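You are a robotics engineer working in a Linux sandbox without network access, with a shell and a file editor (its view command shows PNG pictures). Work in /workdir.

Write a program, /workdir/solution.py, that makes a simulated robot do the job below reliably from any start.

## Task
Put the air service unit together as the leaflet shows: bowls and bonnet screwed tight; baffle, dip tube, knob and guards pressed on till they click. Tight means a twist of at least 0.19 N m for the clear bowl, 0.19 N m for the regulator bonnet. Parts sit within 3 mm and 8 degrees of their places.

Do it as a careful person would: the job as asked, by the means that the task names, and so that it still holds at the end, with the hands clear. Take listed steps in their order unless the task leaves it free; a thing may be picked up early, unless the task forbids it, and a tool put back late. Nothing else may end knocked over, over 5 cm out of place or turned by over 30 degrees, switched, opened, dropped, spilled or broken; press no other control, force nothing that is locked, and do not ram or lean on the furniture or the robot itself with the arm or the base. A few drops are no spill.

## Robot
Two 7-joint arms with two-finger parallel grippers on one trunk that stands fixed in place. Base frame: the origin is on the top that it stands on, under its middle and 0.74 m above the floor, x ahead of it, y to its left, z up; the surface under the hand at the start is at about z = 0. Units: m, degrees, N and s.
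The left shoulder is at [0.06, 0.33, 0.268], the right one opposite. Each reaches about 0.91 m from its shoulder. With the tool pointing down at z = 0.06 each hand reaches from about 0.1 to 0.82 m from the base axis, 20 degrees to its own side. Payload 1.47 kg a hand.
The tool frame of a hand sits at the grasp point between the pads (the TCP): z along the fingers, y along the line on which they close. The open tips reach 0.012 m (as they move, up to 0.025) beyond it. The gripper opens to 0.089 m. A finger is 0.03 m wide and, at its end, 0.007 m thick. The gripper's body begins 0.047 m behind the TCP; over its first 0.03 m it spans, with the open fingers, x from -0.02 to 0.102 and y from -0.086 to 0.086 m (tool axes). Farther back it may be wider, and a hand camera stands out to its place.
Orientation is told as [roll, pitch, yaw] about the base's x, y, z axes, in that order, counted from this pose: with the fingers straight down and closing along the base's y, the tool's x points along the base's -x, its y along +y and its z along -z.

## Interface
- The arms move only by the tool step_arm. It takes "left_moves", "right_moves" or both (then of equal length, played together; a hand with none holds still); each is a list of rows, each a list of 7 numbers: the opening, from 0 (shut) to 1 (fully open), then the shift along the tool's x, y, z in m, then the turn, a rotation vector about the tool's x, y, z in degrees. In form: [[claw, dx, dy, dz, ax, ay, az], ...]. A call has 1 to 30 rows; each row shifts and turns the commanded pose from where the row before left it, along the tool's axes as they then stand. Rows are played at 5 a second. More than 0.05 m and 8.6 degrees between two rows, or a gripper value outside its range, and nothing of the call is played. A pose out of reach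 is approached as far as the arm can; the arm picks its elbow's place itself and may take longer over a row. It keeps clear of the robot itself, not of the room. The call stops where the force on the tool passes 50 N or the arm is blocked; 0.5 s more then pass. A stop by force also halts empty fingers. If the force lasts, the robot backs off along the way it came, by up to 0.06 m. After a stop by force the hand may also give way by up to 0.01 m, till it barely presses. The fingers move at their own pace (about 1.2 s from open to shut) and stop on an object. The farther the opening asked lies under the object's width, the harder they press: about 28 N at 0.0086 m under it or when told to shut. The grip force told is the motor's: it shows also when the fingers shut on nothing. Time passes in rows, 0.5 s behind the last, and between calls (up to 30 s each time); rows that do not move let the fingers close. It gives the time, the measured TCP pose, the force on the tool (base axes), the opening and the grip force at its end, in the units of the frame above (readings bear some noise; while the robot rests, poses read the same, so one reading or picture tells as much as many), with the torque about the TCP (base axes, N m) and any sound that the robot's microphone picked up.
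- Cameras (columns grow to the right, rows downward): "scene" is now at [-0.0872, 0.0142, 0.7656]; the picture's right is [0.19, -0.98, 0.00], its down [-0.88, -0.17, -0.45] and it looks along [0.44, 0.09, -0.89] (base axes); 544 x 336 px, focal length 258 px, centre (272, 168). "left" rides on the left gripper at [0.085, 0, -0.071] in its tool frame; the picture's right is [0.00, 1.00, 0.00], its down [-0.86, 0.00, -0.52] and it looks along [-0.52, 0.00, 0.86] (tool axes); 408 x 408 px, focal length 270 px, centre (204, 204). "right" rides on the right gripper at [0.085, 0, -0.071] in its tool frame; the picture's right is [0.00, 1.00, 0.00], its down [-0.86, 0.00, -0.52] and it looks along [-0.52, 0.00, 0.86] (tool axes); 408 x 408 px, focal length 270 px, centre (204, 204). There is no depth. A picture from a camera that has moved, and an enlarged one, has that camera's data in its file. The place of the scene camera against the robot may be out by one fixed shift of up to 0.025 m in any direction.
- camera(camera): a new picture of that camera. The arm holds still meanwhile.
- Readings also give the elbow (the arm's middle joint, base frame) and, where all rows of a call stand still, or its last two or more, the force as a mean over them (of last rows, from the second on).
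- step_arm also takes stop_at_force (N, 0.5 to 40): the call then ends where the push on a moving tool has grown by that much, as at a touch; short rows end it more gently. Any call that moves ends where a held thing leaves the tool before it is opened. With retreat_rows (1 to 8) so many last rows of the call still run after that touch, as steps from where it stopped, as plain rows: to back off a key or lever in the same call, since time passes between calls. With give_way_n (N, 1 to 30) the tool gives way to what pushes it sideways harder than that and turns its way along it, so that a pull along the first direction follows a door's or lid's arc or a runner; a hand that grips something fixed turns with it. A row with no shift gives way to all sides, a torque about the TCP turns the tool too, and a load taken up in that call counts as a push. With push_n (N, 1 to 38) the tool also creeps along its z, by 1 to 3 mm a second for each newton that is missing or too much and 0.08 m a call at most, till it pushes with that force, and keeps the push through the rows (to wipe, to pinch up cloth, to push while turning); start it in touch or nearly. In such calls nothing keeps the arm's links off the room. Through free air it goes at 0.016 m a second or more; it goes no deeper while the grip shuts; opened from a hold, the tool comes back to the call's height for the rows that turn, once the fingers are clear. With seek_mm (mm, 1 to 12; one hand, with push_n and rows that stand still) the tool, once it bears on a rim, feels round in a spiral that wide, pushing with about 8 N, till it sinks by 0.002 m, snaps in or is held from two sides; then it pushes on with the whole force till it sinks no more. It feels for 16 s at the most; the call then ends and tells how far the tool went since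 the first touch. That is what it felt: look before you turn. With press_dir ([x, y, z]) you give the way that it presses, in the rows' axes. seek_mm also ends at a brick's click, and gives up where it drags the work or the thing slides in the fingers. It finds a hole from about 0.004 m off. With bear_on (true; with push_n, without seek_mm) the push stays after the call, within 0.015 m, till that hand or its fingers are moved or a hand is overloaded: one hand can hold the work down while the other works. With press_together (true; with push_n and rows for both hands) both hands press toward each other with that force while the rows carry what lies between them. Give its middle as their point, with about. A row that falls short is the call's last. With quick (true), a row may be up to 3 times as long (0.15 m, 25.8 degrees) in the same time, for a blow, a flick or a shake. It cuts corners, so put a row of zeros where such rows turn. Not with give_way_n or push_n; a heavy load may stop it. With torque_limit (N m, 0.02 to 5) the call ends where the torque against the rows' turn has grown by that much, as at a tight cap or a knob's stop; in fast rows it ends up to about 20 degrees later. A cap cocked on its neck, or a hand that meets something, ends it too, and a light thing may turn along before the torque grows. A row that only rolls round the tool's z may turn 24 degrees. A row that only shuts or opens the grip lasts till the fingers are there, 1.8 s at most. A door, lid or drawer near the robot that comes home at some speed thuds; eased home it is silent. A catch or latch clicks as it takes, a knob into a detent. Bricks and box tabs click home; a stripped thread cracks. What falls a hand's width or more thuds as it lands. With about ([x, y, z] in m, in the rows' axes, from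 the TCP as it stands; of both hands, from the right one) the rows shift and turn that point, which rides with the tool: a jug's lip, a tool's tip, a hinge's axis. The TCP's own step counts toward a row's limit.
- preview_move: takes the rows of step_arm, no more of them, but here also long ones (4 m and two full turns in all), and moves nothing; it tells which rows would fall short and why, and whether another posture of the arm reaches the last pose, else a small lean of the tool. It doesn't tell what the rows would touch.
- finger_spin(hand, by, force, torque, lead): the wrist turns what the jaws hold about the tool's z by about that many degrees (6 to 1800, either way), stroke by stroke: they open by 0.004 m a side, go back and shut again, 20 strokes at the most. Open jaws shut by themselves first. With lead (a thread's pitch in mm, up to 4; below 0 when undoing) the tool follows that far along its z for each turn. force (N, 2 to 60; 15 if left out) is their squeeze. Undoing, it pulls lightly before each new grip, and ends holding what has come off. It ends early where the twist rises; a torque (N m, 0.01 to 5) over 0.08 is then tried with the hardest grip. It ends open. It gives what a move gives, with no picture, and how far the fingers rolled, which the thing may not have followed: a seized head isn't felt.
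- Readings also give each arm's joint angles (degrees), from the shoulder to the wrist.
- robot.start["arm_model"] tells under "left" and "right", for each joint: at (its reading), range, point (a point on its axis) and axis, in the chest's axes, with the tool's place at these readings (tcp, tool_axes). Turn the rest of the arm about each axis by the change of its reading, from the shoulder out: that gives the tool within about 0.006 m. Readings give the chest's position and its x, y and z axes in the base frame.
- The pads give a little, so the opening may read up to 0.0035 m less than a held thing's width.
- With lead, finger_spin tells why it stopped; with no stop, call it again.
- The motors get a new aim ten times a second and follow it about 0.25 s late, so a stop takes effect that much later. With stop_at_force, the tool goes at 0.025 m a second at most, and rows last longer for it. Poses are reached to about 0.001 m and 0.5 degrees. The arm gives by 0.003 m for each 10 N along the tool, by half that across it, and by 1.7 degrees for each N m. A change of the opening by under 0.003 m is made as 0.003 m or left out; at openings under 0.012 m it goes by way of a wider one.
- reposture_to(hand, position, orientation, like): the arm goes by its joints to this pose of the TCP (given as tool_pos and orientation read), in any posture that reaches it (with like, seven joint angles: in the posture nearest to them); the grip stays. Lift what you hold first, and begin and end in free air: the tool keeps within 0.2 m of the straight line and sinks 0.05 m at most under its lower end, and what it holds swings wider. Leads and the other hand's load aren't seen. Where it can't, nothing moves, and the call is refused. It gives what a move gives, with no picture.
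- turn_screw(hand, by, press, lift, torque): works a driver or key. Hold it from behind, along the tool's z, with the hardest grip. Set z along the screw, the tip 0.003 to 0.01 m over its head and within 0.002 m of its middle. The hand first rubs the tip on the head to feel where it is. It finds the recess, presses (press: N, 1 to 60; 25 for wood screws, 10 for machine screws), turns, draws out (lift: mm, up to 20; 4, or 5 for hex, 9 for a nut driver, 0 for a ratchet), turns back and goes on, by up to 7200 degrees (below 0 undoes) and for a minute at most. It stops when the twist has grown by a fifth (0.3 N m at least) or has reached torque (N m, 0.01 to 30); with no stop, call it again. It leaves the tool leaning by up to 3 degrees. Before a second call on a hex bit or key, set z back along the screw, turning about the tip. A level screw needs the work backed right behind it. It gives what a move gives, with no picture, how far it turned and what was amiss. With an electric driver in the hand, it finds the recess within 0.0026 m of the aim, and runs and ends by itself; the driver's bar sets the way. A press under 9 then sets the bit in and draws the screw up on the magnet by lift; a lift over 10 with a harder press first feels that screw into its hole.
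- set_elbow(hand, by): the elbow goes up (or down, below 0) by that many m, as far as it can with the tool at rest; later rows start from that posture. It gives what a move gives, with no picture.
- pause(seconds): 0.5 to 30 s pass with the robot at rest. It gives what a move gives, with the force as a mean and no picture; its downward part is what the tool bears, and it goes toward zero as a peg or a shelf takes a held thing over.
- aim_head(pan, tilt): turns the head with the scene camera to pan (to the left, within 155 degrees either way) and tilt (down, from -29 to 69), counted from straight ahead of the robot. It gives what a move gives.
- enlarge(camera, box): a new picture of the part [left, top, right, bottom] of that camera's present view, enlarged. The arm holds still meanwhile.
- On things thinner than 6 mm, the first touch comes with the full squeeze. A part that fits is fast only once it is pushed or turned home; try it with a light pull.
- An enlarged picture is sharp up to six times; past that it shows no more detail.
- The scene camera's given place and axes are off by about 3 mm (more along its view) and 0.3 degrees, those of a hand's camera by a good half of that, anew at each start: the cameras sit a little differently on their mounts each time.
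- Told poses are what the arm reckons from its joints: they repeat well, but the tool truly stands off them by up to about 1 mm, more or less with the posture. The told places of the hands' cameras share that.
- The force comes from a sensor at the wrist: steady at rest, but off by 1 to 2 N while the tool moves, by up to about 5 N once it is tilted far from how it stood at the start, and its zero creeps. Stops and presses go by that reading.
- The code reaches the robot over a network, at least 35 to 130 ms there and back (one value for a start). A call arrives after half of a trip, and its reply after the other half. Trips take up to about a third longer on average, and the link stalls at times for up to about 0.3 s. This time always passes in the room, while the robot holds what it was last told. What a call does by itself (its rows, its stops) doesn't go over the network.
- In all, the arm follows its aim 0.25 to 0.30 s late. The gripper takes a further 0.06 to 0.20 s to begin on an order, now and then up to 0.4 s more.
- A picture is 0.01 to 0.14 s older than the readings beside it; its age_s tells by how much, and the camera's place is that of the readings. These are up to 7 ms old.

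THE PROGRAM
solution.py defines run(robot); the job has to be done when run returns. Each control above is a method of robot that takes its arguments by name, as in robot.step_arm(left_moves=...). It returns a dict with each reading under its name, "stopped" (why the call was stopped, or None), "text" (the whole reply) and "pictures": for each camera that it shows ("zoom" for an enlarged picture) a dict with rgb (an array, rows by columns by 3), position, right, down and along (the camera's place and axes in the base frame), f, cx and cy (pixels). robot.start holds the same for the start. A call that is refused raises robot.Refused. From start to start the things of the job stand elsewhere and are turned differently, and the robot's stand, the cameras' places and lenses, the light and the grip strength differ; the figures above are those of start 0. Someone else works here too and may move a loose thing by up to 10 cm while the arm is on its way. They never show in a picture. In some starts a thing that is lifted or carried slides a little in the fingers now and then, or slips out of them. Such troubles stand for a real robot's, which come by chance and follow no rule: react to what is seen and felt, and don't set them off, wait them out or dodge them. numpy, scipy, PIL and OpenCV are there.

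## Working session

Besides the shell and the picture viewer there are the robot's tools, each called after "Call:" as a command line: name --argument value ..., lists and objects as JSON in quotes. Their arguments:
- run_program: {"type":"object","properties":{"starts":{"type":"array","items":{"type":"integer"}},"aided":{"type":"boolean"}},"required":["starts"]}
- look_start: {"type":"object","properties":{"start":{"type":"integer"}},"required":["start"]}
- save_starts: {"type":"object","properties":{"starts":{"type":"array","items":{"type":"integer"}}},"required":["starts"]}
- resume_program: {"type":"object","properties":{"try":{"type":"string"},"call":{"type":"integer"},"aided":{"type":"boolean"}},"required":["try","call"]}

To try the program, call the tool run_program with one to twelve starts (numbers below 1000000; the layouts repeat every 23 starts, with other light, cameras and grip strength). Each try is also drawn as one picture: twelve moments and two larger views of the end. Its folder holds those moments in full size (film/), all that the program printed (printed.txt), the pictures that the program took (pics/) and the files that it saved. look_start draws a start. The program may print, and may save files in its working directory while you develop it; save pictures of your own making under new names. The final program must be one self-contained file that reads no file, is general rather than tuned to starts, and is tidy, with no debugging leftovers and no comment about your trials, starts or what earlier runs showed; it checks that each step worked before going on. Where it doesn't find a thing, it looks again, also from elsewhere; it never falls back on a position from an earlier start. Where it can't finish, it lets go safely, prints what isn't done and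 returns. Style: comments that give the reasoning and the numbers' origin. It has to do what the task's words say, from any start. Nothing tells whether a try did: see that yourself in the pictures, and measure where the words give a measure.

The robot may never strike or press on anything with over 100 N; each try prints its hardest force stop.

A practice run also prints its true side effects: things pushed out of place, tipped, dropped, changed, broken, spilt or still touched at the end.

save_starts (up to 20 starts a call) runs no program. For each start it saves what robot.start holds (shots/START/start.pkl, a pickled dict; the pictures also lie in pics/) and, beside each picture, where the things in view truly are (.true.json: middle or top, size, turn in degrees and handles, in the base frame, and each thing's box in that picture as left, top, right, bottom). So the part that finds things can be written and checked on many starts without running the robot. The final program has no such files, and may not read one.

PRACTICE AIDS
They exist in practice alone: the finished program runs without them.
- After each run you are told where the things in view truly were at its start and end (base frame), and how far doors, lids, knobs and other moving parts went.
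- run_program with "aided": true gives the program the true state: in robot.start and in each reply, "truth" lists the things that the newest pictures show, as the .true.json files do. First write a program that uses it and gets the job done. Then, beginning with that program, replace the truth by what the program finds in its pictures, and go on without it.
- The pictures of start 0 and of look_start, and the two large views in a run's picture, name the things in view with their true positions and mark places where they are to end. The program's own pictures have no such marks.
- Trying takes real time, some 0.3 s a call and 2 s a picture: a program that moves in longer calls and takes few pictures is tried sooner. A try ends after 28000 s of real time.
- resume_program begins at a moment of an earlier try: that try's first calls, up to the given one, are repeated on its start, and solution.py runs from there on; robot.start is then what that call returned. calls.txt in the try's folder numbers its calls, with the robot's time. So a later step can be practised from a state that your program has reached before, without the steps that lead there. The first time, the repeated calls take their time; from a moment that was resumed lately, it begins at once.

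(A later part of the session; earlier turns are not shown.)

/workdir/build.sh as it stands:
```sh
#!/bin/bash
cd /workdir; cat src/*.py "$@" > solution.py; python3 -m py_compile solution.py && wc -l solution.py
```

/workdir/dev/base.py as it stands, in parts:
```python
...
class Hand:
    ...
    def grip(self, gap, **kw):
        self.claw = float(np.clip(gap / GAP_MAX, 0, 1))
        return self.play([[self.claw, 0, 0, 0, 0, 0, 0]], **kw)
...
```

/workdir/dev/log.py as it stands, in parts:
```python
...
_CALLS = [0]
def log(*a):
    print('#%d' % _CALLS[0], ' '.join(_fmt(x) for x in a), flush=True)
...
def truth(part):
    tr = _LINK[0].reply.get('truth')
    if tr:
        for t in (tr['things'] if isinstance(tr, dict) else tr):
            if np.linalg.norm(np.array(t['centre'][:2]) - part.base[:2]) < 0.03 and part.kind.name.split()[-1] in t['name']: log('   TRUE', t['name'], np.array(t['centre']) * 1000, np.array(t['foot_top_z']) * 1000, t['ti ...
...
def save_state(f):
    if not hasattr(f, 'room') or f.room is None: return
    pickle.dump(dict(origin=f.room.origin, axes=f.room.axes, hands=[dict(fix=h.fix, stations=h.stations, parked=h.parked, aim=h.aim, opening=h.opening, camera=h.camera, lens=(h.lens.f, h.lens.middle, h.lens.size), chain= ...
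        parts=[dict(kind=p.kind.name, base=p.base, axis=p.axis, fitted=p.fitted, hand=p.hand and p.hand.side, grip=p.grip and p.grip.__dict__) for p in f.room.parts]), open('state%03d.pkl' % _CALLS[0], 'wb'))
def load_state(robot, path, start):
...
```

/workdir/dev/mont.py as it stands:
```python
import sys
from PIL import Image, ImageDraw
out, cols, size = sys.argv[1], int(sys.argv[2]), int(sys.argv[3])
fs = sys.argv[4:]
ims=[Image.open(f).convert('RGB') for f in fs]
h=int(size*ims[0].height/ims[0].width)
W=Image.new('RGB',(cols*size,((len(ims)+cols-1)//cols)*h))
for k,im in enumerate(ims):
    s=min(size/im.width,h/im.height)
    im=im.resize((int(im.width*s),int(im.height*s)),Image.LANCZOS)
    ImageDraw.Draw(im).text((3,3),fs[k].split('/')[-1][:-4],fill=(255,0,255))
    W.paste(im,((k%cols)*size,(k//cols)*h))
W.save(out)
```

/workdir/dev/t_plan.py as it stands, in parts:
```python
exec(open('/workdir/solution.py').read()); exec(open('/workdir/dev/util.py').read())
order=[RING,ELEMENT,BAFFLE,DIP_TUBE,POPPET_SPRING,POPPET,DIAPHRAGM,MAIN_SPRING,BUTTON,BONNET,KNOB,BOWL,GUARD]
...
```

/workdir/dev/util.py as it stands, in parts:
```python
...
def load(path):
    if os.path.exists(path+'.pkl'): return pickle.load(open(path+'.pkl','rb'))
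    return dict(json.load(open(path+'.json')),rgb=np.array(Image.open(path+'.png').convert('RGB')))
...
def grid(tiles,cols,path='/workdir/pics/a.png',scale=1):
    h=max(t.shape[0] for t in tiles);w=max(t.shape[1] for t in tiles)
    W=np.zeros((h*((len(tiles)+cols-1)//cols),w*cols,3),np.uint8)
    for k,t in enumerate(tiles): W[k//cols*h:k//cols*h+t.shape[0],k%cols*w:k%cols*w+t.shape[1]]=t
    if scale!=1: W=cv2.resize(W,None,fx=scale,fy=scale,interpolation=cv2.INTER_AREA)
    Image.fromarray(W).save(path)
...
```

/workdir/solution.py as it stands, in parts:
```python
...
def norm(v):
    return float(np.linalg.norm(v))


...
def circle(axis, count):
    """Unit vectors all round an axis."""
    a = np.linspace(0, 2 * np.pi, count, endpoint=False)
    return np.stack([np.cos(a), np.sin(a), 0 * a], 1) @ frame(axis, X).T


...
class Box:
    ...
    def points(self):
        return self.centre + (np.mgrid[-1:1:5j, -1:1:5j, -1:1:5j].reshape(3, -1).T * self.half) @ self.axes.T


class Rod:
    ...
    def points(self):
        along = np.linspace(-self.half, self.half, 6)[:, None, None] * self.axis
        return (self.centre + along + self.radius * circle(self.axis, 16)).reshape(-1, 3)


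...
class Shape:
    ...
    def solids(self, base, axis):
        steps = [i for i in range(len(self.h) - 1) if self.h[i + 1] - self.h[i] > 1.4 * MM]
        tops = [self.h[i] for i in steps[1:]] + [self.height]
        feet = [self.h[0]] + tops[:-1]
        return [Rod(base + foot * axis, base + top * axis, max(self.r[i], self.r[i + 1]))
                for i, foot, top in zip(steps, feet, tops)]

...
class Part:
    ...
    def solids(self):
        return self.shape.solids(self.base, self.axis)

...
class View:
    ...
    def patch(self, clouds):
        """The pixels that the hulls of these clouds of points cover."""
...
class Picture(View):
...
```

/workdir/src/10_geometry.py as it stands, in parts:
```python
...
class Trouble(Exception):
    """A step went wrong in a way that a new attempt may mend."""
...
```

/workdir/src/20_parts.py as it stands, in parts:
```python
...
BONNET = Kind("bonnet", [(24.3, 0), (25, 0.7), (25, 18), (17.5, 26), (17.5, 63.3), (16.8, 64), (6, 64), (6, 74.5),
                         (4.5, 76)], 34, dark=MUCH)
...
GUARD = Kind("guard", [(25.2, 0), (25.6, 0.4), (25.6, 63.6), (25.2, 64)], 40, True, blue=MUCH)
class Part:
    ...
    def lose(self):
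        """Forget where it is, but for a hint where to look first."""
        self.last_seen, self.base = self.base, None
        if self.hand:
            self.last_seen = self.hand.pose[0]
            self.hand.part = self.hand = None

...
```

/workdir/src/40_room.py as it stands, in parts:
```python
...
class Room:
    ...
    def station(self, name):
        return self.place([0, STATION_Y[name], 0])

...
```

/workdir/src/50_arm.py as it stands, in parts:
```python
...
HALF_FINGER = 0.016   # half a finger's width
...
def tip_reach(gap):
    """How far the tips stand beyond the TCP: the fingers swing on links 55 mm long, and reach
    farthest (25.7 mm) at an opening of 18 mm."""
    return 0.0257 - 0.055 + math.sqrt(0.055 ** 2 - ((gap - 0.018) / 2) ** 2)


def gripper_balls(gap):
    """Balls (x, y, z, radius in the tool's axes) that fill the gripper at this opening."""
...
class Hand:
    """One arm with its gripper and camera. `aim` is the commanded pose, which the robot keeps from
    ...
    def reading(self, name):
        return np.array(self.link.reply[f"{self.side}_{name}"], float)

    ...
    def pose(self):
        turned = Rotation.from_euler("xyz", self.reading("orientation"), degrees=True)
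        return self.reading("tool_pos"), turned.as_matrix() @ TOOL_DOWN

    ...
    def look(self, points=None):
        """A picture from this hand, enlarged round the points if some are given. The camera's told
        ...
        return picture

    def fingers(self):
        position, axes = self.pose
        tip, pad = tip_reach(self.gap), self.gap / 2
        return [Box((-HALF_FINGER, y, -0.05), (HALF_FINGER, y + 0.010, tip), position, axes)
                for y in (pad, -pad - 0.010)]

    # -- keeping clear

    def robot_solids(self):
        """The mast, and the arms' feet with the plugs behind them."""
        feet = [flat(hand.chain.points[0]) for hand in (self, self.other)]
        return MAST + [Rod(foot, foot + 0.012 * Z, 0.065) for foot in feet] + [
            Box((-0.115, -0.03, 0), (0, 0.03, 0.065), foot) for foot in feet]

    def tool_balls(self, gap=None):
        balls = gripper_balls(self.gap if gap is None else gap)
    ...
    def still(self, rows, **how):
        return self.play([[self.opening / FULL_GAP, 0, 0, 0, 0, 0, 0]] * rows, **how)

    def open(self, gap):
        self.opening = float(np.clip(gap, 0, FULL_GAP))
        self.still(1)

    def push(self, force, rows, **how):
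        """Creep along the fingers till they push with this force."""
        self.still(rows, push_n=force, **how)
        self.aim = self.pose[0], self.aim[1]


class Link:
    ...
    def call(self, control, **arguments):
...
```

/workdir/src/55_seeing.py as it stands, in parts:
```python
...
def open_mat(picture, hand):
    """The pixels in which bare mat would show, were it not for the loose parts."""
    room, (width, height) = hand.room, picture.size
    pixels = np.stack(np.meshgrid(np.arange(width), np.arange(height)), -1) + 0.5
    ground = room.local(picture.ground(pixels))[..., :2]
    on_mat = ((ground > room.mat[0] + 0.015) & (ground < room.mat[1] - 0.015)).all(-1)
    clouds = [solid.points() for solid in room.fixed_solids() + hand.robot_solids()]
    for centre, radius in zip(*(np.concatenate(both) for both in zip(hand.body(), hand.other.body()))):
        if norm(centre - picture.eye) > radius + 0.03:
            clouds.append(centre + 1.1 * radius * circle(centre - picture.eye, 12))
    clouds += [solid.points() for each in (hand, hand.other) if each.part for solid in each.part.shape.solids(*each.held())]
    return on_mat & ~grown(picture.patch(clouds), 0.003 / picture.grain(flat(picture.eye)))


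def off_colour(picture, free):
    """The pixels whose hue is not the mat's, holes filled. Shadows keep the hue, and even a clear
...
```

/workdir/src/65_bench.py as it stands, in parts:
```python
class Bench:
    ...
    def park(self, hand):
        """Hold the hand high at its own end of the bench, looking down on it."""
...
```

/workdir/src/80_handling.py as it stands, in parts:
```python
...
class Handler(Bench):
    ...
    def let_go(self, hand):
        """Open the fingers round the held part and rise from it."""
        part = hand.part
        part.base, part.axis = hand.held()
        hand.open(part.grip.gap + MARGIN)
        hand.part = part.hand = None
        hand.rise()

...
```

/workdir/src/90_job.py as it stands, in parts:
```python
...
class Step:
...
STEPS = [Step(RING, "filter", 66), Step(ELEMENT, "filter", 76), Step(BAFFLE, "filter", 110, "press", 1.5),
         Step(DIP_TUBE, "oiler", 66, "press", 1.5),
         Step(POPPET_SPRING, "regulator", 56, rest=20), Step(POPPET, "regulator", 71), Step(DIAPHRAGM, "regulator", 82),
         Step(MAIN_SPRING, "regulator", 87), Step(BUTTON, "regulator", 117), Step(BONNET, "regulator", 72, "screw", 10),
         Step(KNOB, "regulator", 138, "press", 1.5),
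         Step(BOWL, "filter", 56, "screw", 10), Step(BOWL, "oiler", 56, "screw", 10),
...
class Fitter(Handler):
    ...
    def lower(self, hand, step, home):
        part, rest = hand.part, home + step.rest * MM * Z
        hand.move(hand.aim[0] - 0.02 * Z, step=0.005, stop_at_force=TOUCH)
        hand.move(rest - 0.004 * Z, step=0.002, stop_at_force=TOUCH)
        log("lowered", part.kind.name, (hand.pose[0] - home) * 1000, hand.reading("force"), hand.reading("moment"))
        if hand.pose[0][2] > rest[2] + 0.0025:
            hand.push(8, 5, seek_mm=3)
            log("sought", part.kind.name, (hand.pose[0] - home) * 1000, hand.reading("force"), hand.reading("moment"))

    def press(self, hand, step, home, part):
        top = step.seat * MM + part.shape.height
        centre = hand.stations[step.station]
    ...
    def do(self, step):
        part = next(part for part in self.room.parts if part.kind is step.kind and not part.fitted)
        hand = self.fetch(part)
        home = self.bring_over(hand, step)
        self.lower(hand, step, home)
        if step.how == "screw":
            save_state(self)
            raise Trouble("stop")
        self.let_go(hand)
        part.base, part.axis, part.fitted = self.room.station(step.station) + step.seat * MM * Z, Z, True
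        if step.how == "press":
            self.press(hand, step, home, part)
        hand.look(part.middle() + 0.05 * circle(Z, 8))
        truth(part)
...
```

Call:
resume_program --try "020_start1" --call 381 --aided true

```text
start 1: the program ran to its end; ended at 709 s after 51 calls; force stops 0; side effects: none; picture: runs/021_start1/film.png
truly, at the start (base frame, m): swirl ring middle [0.444, 0.126, 0.005], turned 136.0 degrees; filter element middle [0.231, 0.245, 0.017], turned -8.0 degrees; poppet spring middle [0.49, -0.34, 0.008], turned -66.0 degrees; brass poppet middle [0.368, -0.414, 0.009], turned 42.0 degrees; regulator diaphragm middle [0.261, 0.074, 0.01], turned 53.0 degrees; main spring middle [0.11, -0.014, 0.018], turned -66.0 degrees; spring button middle [0.423, -0.122, 0.006], turned -125.0 degrees; filter baffle middle [0.386, 0.337, 0.009], turned 111.0 degrees; clear bowl middle [0.419, 0.024, 0.022], turned 75.0 degrees; bowl guard middle [0.472, 0.22, 0.026], turned -63.0 degrees; clear bowl middle [0.234, -0.068, 0.022], turned -67.0 degrees; bowl guard middle [0.237, 0.17, 0.026], turned -128.0 degrees; regulator knob middle [0.431, -0.25, 0.011], turned -159.0 degrees; dip tube middle [0.427, -0.344, 0.009], turned -119.0 degrees; leaflet middle [0.627, -0.06, 0.133], turned -90.0 degrees
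truly, at the end (base frame, m): swirl ring middle [0.348, 0.028, 0.071], turned 136.0 degrees; filter element middle [0.348, 0.028, 0.093], turned -53.0 degrees; filter baffle middle [0.348, 0.028, 0.119], turned 111.0 degrees; clear bowl middle [0.419, 0.024, 0.022], turned 75.0 degrees; bowl guard middle [0.472, 0.22, 0.026], turned -63.0 degrees; clear bowl middle [0.234, -0.068, 0.022], turned -67.0 degrees; bowl guard middle [0.237, 0.17, 0.026], turned -128.0 degrees; regulator bonnet middle [0.348, -0.06, 0.11], turned 159.0 degrees; regulator knob middle [0.431, -0.25, 0.011], turned -159.0 degrees; dip tube middle [0.348, -0.148, 0.096], turned 139.0 degrees; leaflet middle [0.627, -0.06, 0.133], turned -90.0 degrees
.1100
#386 roll [-0.04, 0.02, 0.32] 22.2000 34.3000 164.0000 0.1100
#387 roll [-0.29, -0.17, 0.32] 23.1000 34.3000 164.0000 0.1100
#388 roll [-0.04, 0.01, 0.29] 23.7000 34.3000 163.0000 0.1100
#389 roll [-0.11, -0.19, 0.34] 24.5000 34.3000 162.0000 0.1100
#390 roll [-0.03, 0.02, 0.32] 25.0000 34.3000 162.0000 0.1100
#391 roll [-0.11, -0.16, 0.32] 25.9000 34.3000 161.0000 0.1100
#392 roll [-0.27, 0.02, 0.33] 26.4000 34.3000 161.0000 0.1100
#393 back [-0.14, -0.18, 0.04] 26.3000 34.3000 161.0000 0.1100
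#394 back [-0.03, 0.0, -0.26] 26.3000 34.3000 161.0000 0.1100
#395 back [-0.26, 0.09, -0.35] 25.8000 34.3000 161.0000 0.1100
#396 back [-0.05, 0.03, -0.34] 25.0000 34.3000 162.0000 0.1100
#397 back [-0.29, -0.11, -0.3] 24.3000 34.3000 162.0000 0.1100
#398 back [-0.01, 0.02, -0.35] 23.7000 34.3000 163.0000 0.1100
#399 back [-0.02, 0.04, -0.3] 23.0000 34.3000 163.0000 0.1100
#400 back [-0.03, 0.04, -0.35] 22.2000 34.3000 164.0000 0.1100
#401 back [-0.28, -0.1, -0.23] 21.5000 34.3000 164.0000 0.1100
#402    ~ finger_spin 654.1000 [0.3479, -0.06, 0.1314] F [0.1, -0.1, 0.2] gap 0.0517 the twist at the wrist rose to the torque asked for ['fingers rolled: 1.0', 'strokes: 2', 'stopped: the twist at the wrist rose to the torque asked for']
#402 spin 0.3 [0.0, 0.03, 0.0] 26.1000 51.7000 160.0000 0.1100
#403    ~ finger_spin 666.7000 [0.3481, -0.0599, 0.1315] F [0.1, -0.1, 0.2] gap 0.0517 the twist at the wrist rose to the torque asked for ['fingers rolled: 1.0', 'strokes: 2', 'stopped: the twist at the wrist rose to the torque asked for']
#403 spin 0.4 [0.01, 0.04, 0.0] 29.5000 51.7000 159.0000 0.1100
#404    ~ finger_spin 679.3000 [0.3481, -0.0599, 0.1314] F [0.1, -0.3, 0.3] gap 0.0519 the twist at the wrist rose to the torque asked for ['fingers rolled: 1.0', 'strokes: 2', 'stopped: the twist at the wrist rose to the torque asked for']
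#404 spin 0.55 [0.02, 0.03, 0.0] 31.3000 51.9000 159.0000 0.1100
#405    ~ finger_spin 687.2000 [0.3474, -0.0597, 0.1318] F [0.1, -0.2, 0.4] gap 0.0519  ['fingers rolled: 60.0', 'strokes: 1']
#405 spin 0.75 [0.02, 0.03, -0.01] 90.8000 51.9000 159.0000 0.1100
#406    ~ finger_spin 695.2000 [0.3491, -0.0562, 0.1324] F [0.2, -0.2, 0.4] gap 0.0519  ['fingers rolled: 60.0', 'strokes: 1']
#406 spin 1.0 [0.01, 0.05, -0.01] 150.7000 51.9000 159.0000 0.1100
#407    ~ finger_spin 709.0000 [0.3483, -0.055, 0.1329] F [0.3, -0.3, 0.3] gap 0.0519  ['fingers rolled: 60.0', 'strokes: 1']
#407 spin 1.5 [0.03, 0.06, 0.0] 150.0000 51.9000 159.0000 0.1100
```

```bash
cd /workdir && head -5 runs/021_start1/printed.txt
```

```text
#383 grip [0.0, 0.02, -0.01] 20.7000 34.3000 165.0000 0.1100
#384 roll [0.02, 0.01, 0.22] 20.8000 34.3000 165.0000 0.1100
#385 roll [-0.02, 0.02, 0.29] 21.4000 34.3000 165.0000 0.1100
#386 roll [-0.04, 0.02, 0.32] 22.2000 34.3000 164.0000 0.1100
#387 roll [-0.29, -0.17, 0.32] 23.1000 34.3000 164.0000 0.1100
```

```bash
cd /workdir
python3 - <<'E'
p='src/90_job.py'; s=open(p).read()
s=s.replace('Step(BONNET, "regulator", 72, "screw", 10)','Step(BONNET, "regulator", 72, "screw", 6)')
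s=s.replace('''        if hand.pose[0][2] > rest[2] + 0.0025:
            hand.push(8, 5, seek_mm=3)
''','''        if hand.pose[0][2] > rest[2] + 0.0025:
            hand.push(8, 10, give_way_n=2)
            log("eased", part.kind.name, (hand.pose[0] - home) * 1000, hand.reading("force"), hand.reading("orientation"))
        if hand.pose[0][2] > rest[2] + 0.0025:
            hand.push(8, 5, seek_mm=3)
''')
s=s.replace('''        if step.how == "screw":
            save_state(self)
            raise Trouble("stop")
''','''        part.base = hand.pose[0]; hand.look(); truth(part); save_state(self)
        if step.how == "screw":
            for _ in range(8):
                r = self.link.call("finger_spin", hand=hand.side, by=360, lead=2, torque=0.3, force=20)
                hand.look(); truth(part); log("spun", (hand.pose[0] - home) * 1000, list(r))
                if r["stopped"]:
                    break
            hand.aim = hand.pose
        if step.kind is GUARD:
            for force in (10, 14, 18, 22):
                r = hand.still(8, push_n=force, give_way_n=3); log("gpress", force, (hand.pose[0] - home) * 1000, hand.reading("force")); hand.look(); truth(part)
                if r.get("heard"): break
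            hand.aim = hand.pose
''')
s=s.replace('''        if step.how == "press":
            self.press''','''        if step.how == "press" and step.kind is not GUARD:
            self.press''')
open(p,'w').write(s)
E
cat > dev/e13.py <<'E'
def run(robot):
    f=load_state(robot,'019_start1/state371',1); _CALLS[0]=381
    hand=[h for h in f.hands if h.part][0]; part=hand.part; hand.aim=hand.pose
    f.let_go(hand); part.base,part.axis,part.fitted=f.room.station('regulator')+0.072*Z,Z,True
    for s in STEPS[10:]:
        save_state(f)
        for k in range(4):
            try:
                f.do(s); break
            except Trouble as t:
                log('TROUBLE',t)
                for h in f.hands:
                    if h.part and h.gap<h.part.grip.gap-0.005: h.part.lose()
                if any(h.part for h in f.hands): return save_state(f)
        else: return
    for h in f.hands: f.park(h)
E
./build.sh dev/log.py dev/e13.py
```

```text
1772 solution.py
```

Call:
resume_program --try "020_start1" --call 381 --aided true

```text
start 1: the program ran to its end; ended at 773 s after 188 calls; force stops 0; side effects: none; picture: runs/022_start1/film.png
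truly, at the start (base frame, m): swirl ring middle [0.444, 0.126, 0.005], turned 136.0 degrees; filter element middle [0.231, 0.245, 0.017], turned -8.0 degrees; poppet spring middle [0.49, -0.34, 0.008], turned -66.0 degrees; brass poppet middle [0.368, -0.414, 0.009], turned 42.0 degrees; regulator diaphragm middle [0.261, 0.074, 0.01], turned 53.0 degrees; main spring middle [0.11, -0.014, 0.018], turned -66.0 degrees; spring button middle [0.423, -0.122, 0.006], turned -125.0 degrees; filter baffle middle [0.386, 0.337, 0.009], turned 111.0 degrees; clear bowl middle [0.419, 0.024, 0.022], turned 75.0 degrees; bowl guard middle [0.472, 0.22, 0.026], turned -63.0 degrees; clear bowl middle [0.234, -0.068, 0.022], turned -67.0 degrees; bowl guard middle [0.237, 0.17, 0.026], turned -128.0 degrees; regulator knob middle [0.431, -0.25, 0.011], turned -159.0 degrees; dip tube middle [0.427, -0.344, 0.009], turned -119.0 degrees; leaflet middle [0.627, -0.06, 0.133], turned -90.0 degrees
truly, at the end (base frame, m): swirl ring middle [0.348, 0.028, 0.071], turned 136.0 degrees; filter element middle [0.348, 0.028, 0.093], turned -53.0 degrees; filter baffle middle [0.348, 0.028, 0.119], turned 111.0 degrees; clear bowl middle [0.339, 0.28, 0.05], turned -90.0 degrees; bowl guard middle [0.472, 0.22, 0.026], turned -63.0 degrees; clear bowl middle [0.234, -0.068, 0.022], turned -67.0 degrees; bowl guard middle [0.237, 0.17, 0.026], turned -128.0 degrees; regulator bonnet middle [0.348, -0.06, 0.11], turned 165.0 degrees; regulator knob middle [0.348, -0.06, 0.145], turned -159.0 degrees; dip tube middle [0.348, -0.148, 0.096], turned 139.0 degrees; leaflet middle [0.627, -0.06, 0.133], turned -90.0 degrees
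e
#516 identify [0.1784, 0.0783, 0.01] 0.0280 0 None None None False
#517 identify [0.1598, 0.4907, 0.01] 0.0153 0 None None None False
#518 identify [0.1238, 0.0497, 0.01] 0.0378 0 None None None False
#519 identify [0.1241, 0.5124, 0.01] 0.0204 0 None None None False
#520 identify [0.0685, -0.0101, 0.01] 0.0177 0 None None None False
#521 identify [0.0331, -0.0456, 0.01] 0.0160 0 None None None False
#524 identify [0.3036, 0.2793, 0.01] 0.0252 0 None None None False
#525 identify [0.0802, 0.5158, 0.01] 0.0073 0 None None None False
#526 identify [0.0731, 0.0387, 0.01] 0.0194 0.6786 bowl [0.067, -0.0255, 0.022] [0.5007, 0.8656, 0.0] True
#528 identify [-0.0056, -0.1755, 0.01] 0.0153 0 None None None False
#531 identify [0.3545, -0.2847, 0.01] 0.0138 0 None None None False
#532 identify [0.3523, -0.5921, 0.01] 0.0193 0 None None None False
#533 identify [0.3195, -0.6108, 0.01] 0.0151 0 None None None False
#534 identify [0.2871, -0.6268, 0.01] 0.0179 0 None None None False
#535 identify [0.2696, -0.2199, 0.01] 0.0423 0 None None None False
#536 identify [0.1312, -0.2878, 0.01] 0.0370 0.5428 spring button [0.1251, -0.283, 0.013] [0.8395, -0.5434, 0.0] False
#541 identify [0.316, 0.4939, 0.01] 0.0516 0 None None None False
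#542 identify [0.3513, 0.1633, 0.01] 0.0147 0 None None None False
#543 identify [0.3024, 0.2702, 0.01] 0.0256 0 None None None False
#544 identify [0.2645, 0.1011, 0.01] 0.0425 0 None None None False
#548 identify [0.5731, -0.3003, 0.01] 0.0679 0 None None None False
#549 identify [0.3353, 0.1063, 0.01] 0.0306 0 None None None False
#550 identify [0.3356, -0.2242, 0.01] 0.0292 0 None None None False
#551 identify [0.2855, 0.1333, 0.01] 0.0211 0 None None None False
#552 identify [0.2689, -0.2741, 0.01] 0.0479 0 None None None False
#555 identify [0.1025, 0.095, 0.01] 0.0158 0 None None None False
#556 identify [0.1035, -0.2128, 0.01] 0.0123 0 None None None False
#557 identify [0.0256, 0.1522, 0.01] 0.0731 0 None None None False
#558 identify [0.0426, -0.2497, 0.01] 0.0414 0 None None None False
#561 identify [0.0297, -0.4312, 0.01] 0.0174 0 None None None False
#565 identify [0.3352, 0.3075, 0.01] 0.0513 0.8410 bowl [0.338, 0.2818, -0.0] [0.0, 0.0, 1.0] True
#565 plan bowl left 0.2241 0 None [0.0, 0.0, 76.14] 44.0000 [9.84, -34.15, 0.0, 158.12, -0.01, 56.03, 39.84]
#568 not in place bowl [0.338, 0.2818, -0.0]
#569 identify [0.3038, 0.259, 0.01] 0.0318 0.6210 bowl [0.3262, 0.2726, -0.0] [0.0, 0.0, 1.0] True
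#569 TROUBLE things have moved
```

```bash
cd /workdir && head -44 runs/022_start1/printed.txt | cut -c1-170; ls runs/022_start1/pics | grep png | sed -n 10,40p | tr '\n' ' '
```

```text
#383 plan knob right 0.0450 0 None [0.0, 0.0, 28.78] 38.0000 [12.15, -7.18, 0.0, 144.61, -0.01, 42.56, 27.15]
#387 measure knob [-0.2202, 0.3132, 0.0] 0.0000 0.7588 [431.4, -249.61, 0.0]
#389 measure knob [-0.054, -0.2255, 0.0] 0.0000 0.7436 [431.35, -249.84, 0.0]
#391 gripped knob 37.6000 38.0000 21.4 [0.053, -0.0628, -0.1833] [0.2, -0.1, 0.3]
#392 in hand knob [0.45, 0.04, -1.08] 1.1145 0.8555 37.6000 TRUE [-0.3, 0.2, 0.0] tilt 0/0
#394 in hand knob [0.2328, 0.0074, -0.8997] 1.2472 0.8414 37.6000 TRUE [0.0, -0.1, -0.2] tilt 0/0
#397 in hand knob [-0.006, 0.0408, -0.7842] 2.1951 0.8612 37.6000 TRUE [-0.5, 1.0, 0.8] tilt 0/0
#399    ~ step_arm 635.8000 [0.3481, -0.0602, 0.1641] F [0.3, -0.1, 0.6] gap 0.0376 row 12 (right hand): FORCE []
#399 lowered knob [-0.01, 0.04, -2.26] [0.3, -0.1, 0.6] [0.02, 0.03, -0.01]
#400    TRUE regulator knob [348.0, -60.0, 147.0] [136.0, 158.0] 0 -159.0000
#405 touch [0.25, 0.29, -2.42]
#406 press 10 [0.55, 0.79, -3.32] [-1.6, -2.5, 10.9] [-0.4, 0.3, 165.2]
#407 press 14 [0.55, 0.69, -3.32] [-2.4, -2.1, 13.9] [-0.5, 0.3, 165.2]
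#408 press 18 [0.55, 0.59, -3.42] [-1.1, -1.9, 16.8] [-0.6, 0.2, 165.2]
#409    ~ step_arm 654.2000 [0.3485, -0.0599, 0.1804] F [-2.2, -1.6, 21.9] gap 0.0000  ['heard: snap']
#409 press 22 [0.55, 0.29, -4.32] [-2.2, -1.6, 21.9] [-0.7, 0.1, 165.2]
#411    TRUE regulator knob [348.0, -60.0, 145.0] [134.0, 156.0] 0 -159.0000
#411 plan bowl left 2.8945 45 -45 [53.65, 0.0, 65.79] 44.0000 [19.37, 8.66, 0.0, 132.9, 60.46, 54.15, -130.11]
#416 measure bowl [0.3267, 0.9833, 0.0] 0.0756 0.8720 [406.04, -23.35, 22.0]
#418 measure bowl [0.0494, 0.2048, 0.0] 0.0624 0.9198 [406.09, -23.14, 22.0]
#420 gripped bowl 44.0000 44.0000 21.7 [-0.5955, -0.0433, -0.1854] [-0.1, 0.4, -0.5]
#421 in hand bowl [-0.0635, 0.1084, 0.0715] 0.7603 0.9444 44.0000 TRUE [0.4, -0.5, 0.4] tilt 90/90
#423 in hand bowl [-0.0154, 0.0716, 0.0454] 0.8601 0.9298 44.0000 TRUE [0.0, -0.1, -0.4] tilt 90/90
#426 in hand bowl [0.1601, 0.1695, 0.0543] 0.0181 0.8645 44.0000 TRUE [0.1, -0.2, -1.2] tilt 0/0
#429    ~ step_arm 686.7000 [0.3379, 0.2727, 0.0842] F [0.1, 0.4, 0.2] gap 0.0440 row 10 (left hand): FORCE []
#429 put down bowl [0.1164, 0.6526, -0.1264] [0.1, 0.4, 0.2]
#431 plan bowl left 0.2202 0 None [0.0, 0.0, 76.14] 44.0000 [10.01, -34.11, 0.0, 158.09, -0.01, 56.01, -4.99]
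#434 not in place bowl [0.338, 0.281, 0.0]
#435 identify [0.3006, 0.2892, 0.01] 0.0395 0.6252 bowl [0.3247, 0.2833, -0.0] [0.0, 0.0, 1.0] True
#435 TROUBLE things have moved
#438 identify [0.2793, 0.2802, 0.01] 0.0295 0 None None None False
#439 identify [0.2148, 0.457, 0.01] 0.0163 0 None None None False
#440 identify [0.2168, 0.1053, 0.01] 0.0118 0 None None None False
#441 identify [0.1395, 0.5023, 0.01] 0.0385 0 None None None False
#442 identify [0.0969, 0.0373, 0.01] 0.0180 0 None None None False
#443 identify [0.0725, -0.004, 0.01] 0.0201 0 None None None False
#444 identify [0.0299, -0.0473, 0.01] 0.0216 0 None None None False
#447 identify [0.3037, 0.2796, 0.01] 0.0252 0 None None None False
#448 identify [0.0793, 0.5144, 0.01] 0.0117 0.0725 poppet [0.0769, 0.5122, 0.0073] [-0.965, 0.2622, 0.0] False
#449 identify [0.0695, 0.0374, 0.01] 0.0173 0.7528 poppet spring [0.0648, 0.035, 0.0] [0.0, 0.0, 1.0] False
#453 identify [0.1309, -0.4364, 0.01] 0.0654 0.7410 bowl [0.1454, -0.4835, 0.022] [-0.0224, 0.9997, 0.0] True
#453 plan bowl right 0.9999 -30 -30 [23.3, 0.0, 0.89] 44.0000 [-70.53, -29.81, 0.0, 162.14, 9.23, 76.57, 13.72]
#456 not in place bowl [0.1454, -0.4835, 0.022]
#457 TROUBLE things have moved
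467_left.png 468_zoom.png 470_zoom.png 473_zoom.png 475_zoom.png 478_zoom.png 479_left.png 487_left.png 488_zoom.png 490_left.png 491_zoom.png 492_zoom.png 493_zoom.png 494_zoom.png 495_zoom.png 496_zoom.png 497_zoom.png 499_left.png 500_zoom.png 501_zoom.png 502_zoom.png 503_right.png 505_right.png 506_zoom.png 509_right.png 510_zoom.png 512_right.png 513_zoom.png 514_zoom.png 515_left.png 516_zoom.png 
```

```bash
cd /workdir && python3 dev/mont.py pics/m0.png 4 408 runs/022_start1/pics/{487_left,488_zoom,490_left,491_zoom,492_zoom,496_zoom,505_right,506_zoom}.png && echo ok
```

```text
ok
```

View /workdir/pics/m0.png

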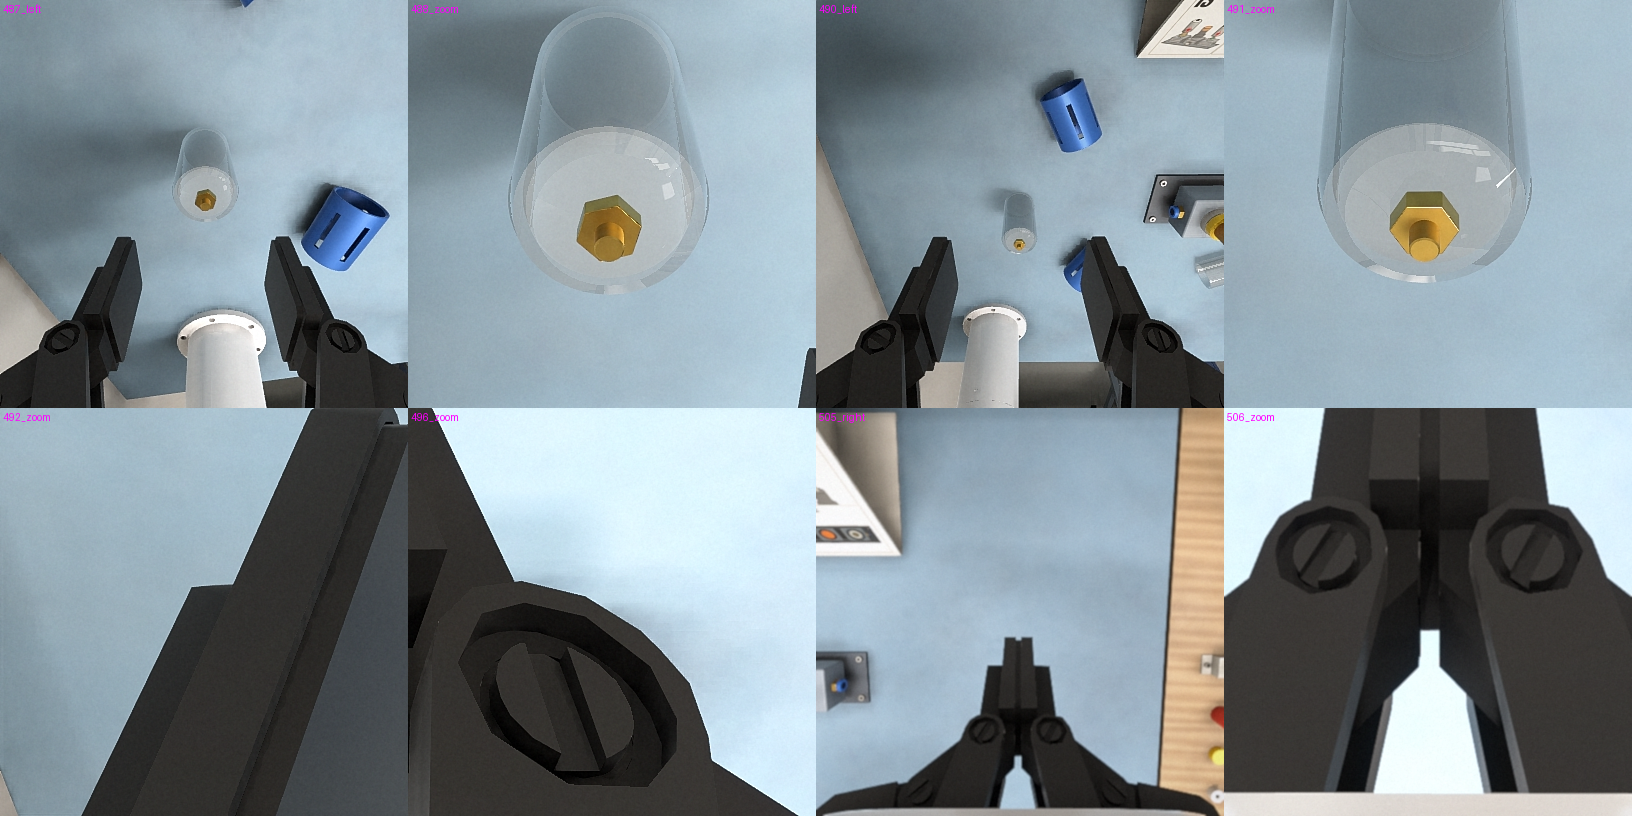

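```bash
cd /workdir && python3 - <<'E'
p='src/50_arm.py'; s=open(p).read()
s=s.replace('''    # -- keeping clear
''','''    def in_the_way(self):
        """Clouds of points whose hulls hide the gripper, and what it holds, in its own pictures."""
        position, axes = self.pose
        tip, pad = tip_reach(self.gap), self.gap / 2
        finger = [(pad, tip), (pad + 0.008, tip), (pad, tip - 0.05), (pad + 0.015, tip - 0.05), (pad + 0.015, tip - 0.014)]
        links = [(pad, tip - 0.05), (pad + 0.004, tip - 0.034), (pad + 0.02, tip - 0.034), (0.004, -0.06),
                 (0.064 + 0.36 * self.gap, -0.032 - 0.33 * self.gap), (0.064 + 0.36 * self.gap, -0.08), (0.004, -0.08)]
        clouds = [[(x, side * y, z) for y, z in outline for x in (-half, half)]
                  for outline, half in ((finger, HALF_FINGER), (links, 0.02)) for side in (1, -1)]
        held = self.part.shape.solids(*self.held()) if self.part else []
        return [position + np.array(cloud) @ axes.T for cloud in clouds] + [solid.points() for solid in held]

    # -- keeping clear
''')
open(p,'w').write(s)
p='src/55_seeing.py'; s=open(p).read()
s=s.replace('''    clouds += [solid.points() for each in (hand, hand.other) if each.part for solid in each.part.shape.solids(*each.held())]
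''','''    clouds += hand.in_the_way() + hand.other.in_the_way()
''')
open(p,'w').write(s)
E
./build.sh dev/log.py dev/e13.py; cat > /tmp/t.py <<'E'
exec(open('/workdir/solution.py').read()); exec(open('/workdir/dev/util.py').read())
tiles=[]
for path,gap in (('runs/022_start1/pics/505_right',0),('runs/022_start1/pics/490_left',0.058),('shots/1/pics/000_left',0.089),('shots/2/pics/000_right',0.089)):
    p=Picture(load(path))
    M=np.array([[0,1,0],[-0.857,0,-0.515],[-0.515,0,0.857]]).T
    ax=p.axes@M.T; pos=p.eye-ax@[0.085,0,-0.071]
    class H: pose=(pos,ax); part=None
    H.gap=gap
    m=p.patch(Hand.in_the_way(H))
    b=gripper_balls(gap); c=pos+b[:,:3]@ax.T
    m|=p.patch([x+1.1*r*circle(x-p.eye,12) for x,r in zip(c,b[:,3]) if norm(x-p.eye)>r+0.03])
    im=p.rgb.copy(); im[m]=im[m]//2+[100,0,0]; tiles.append(im)
for path in ('487_left','488_zoom','490_left','491_zoom'):
    p=Picture(load('runs/022_start1/pics/'+path)); free=np.ones((408,408),bool)
    if 'left' in path: free[235:]=False
    m=off_colour(p,free); im=p.rgb.copy(); im[m]=im[m]//2+[100,0,0]; tiles.append(im)
grid(tiles,4)
E
python3 /tmp/t.py
```

```text
1784 solution.py
```

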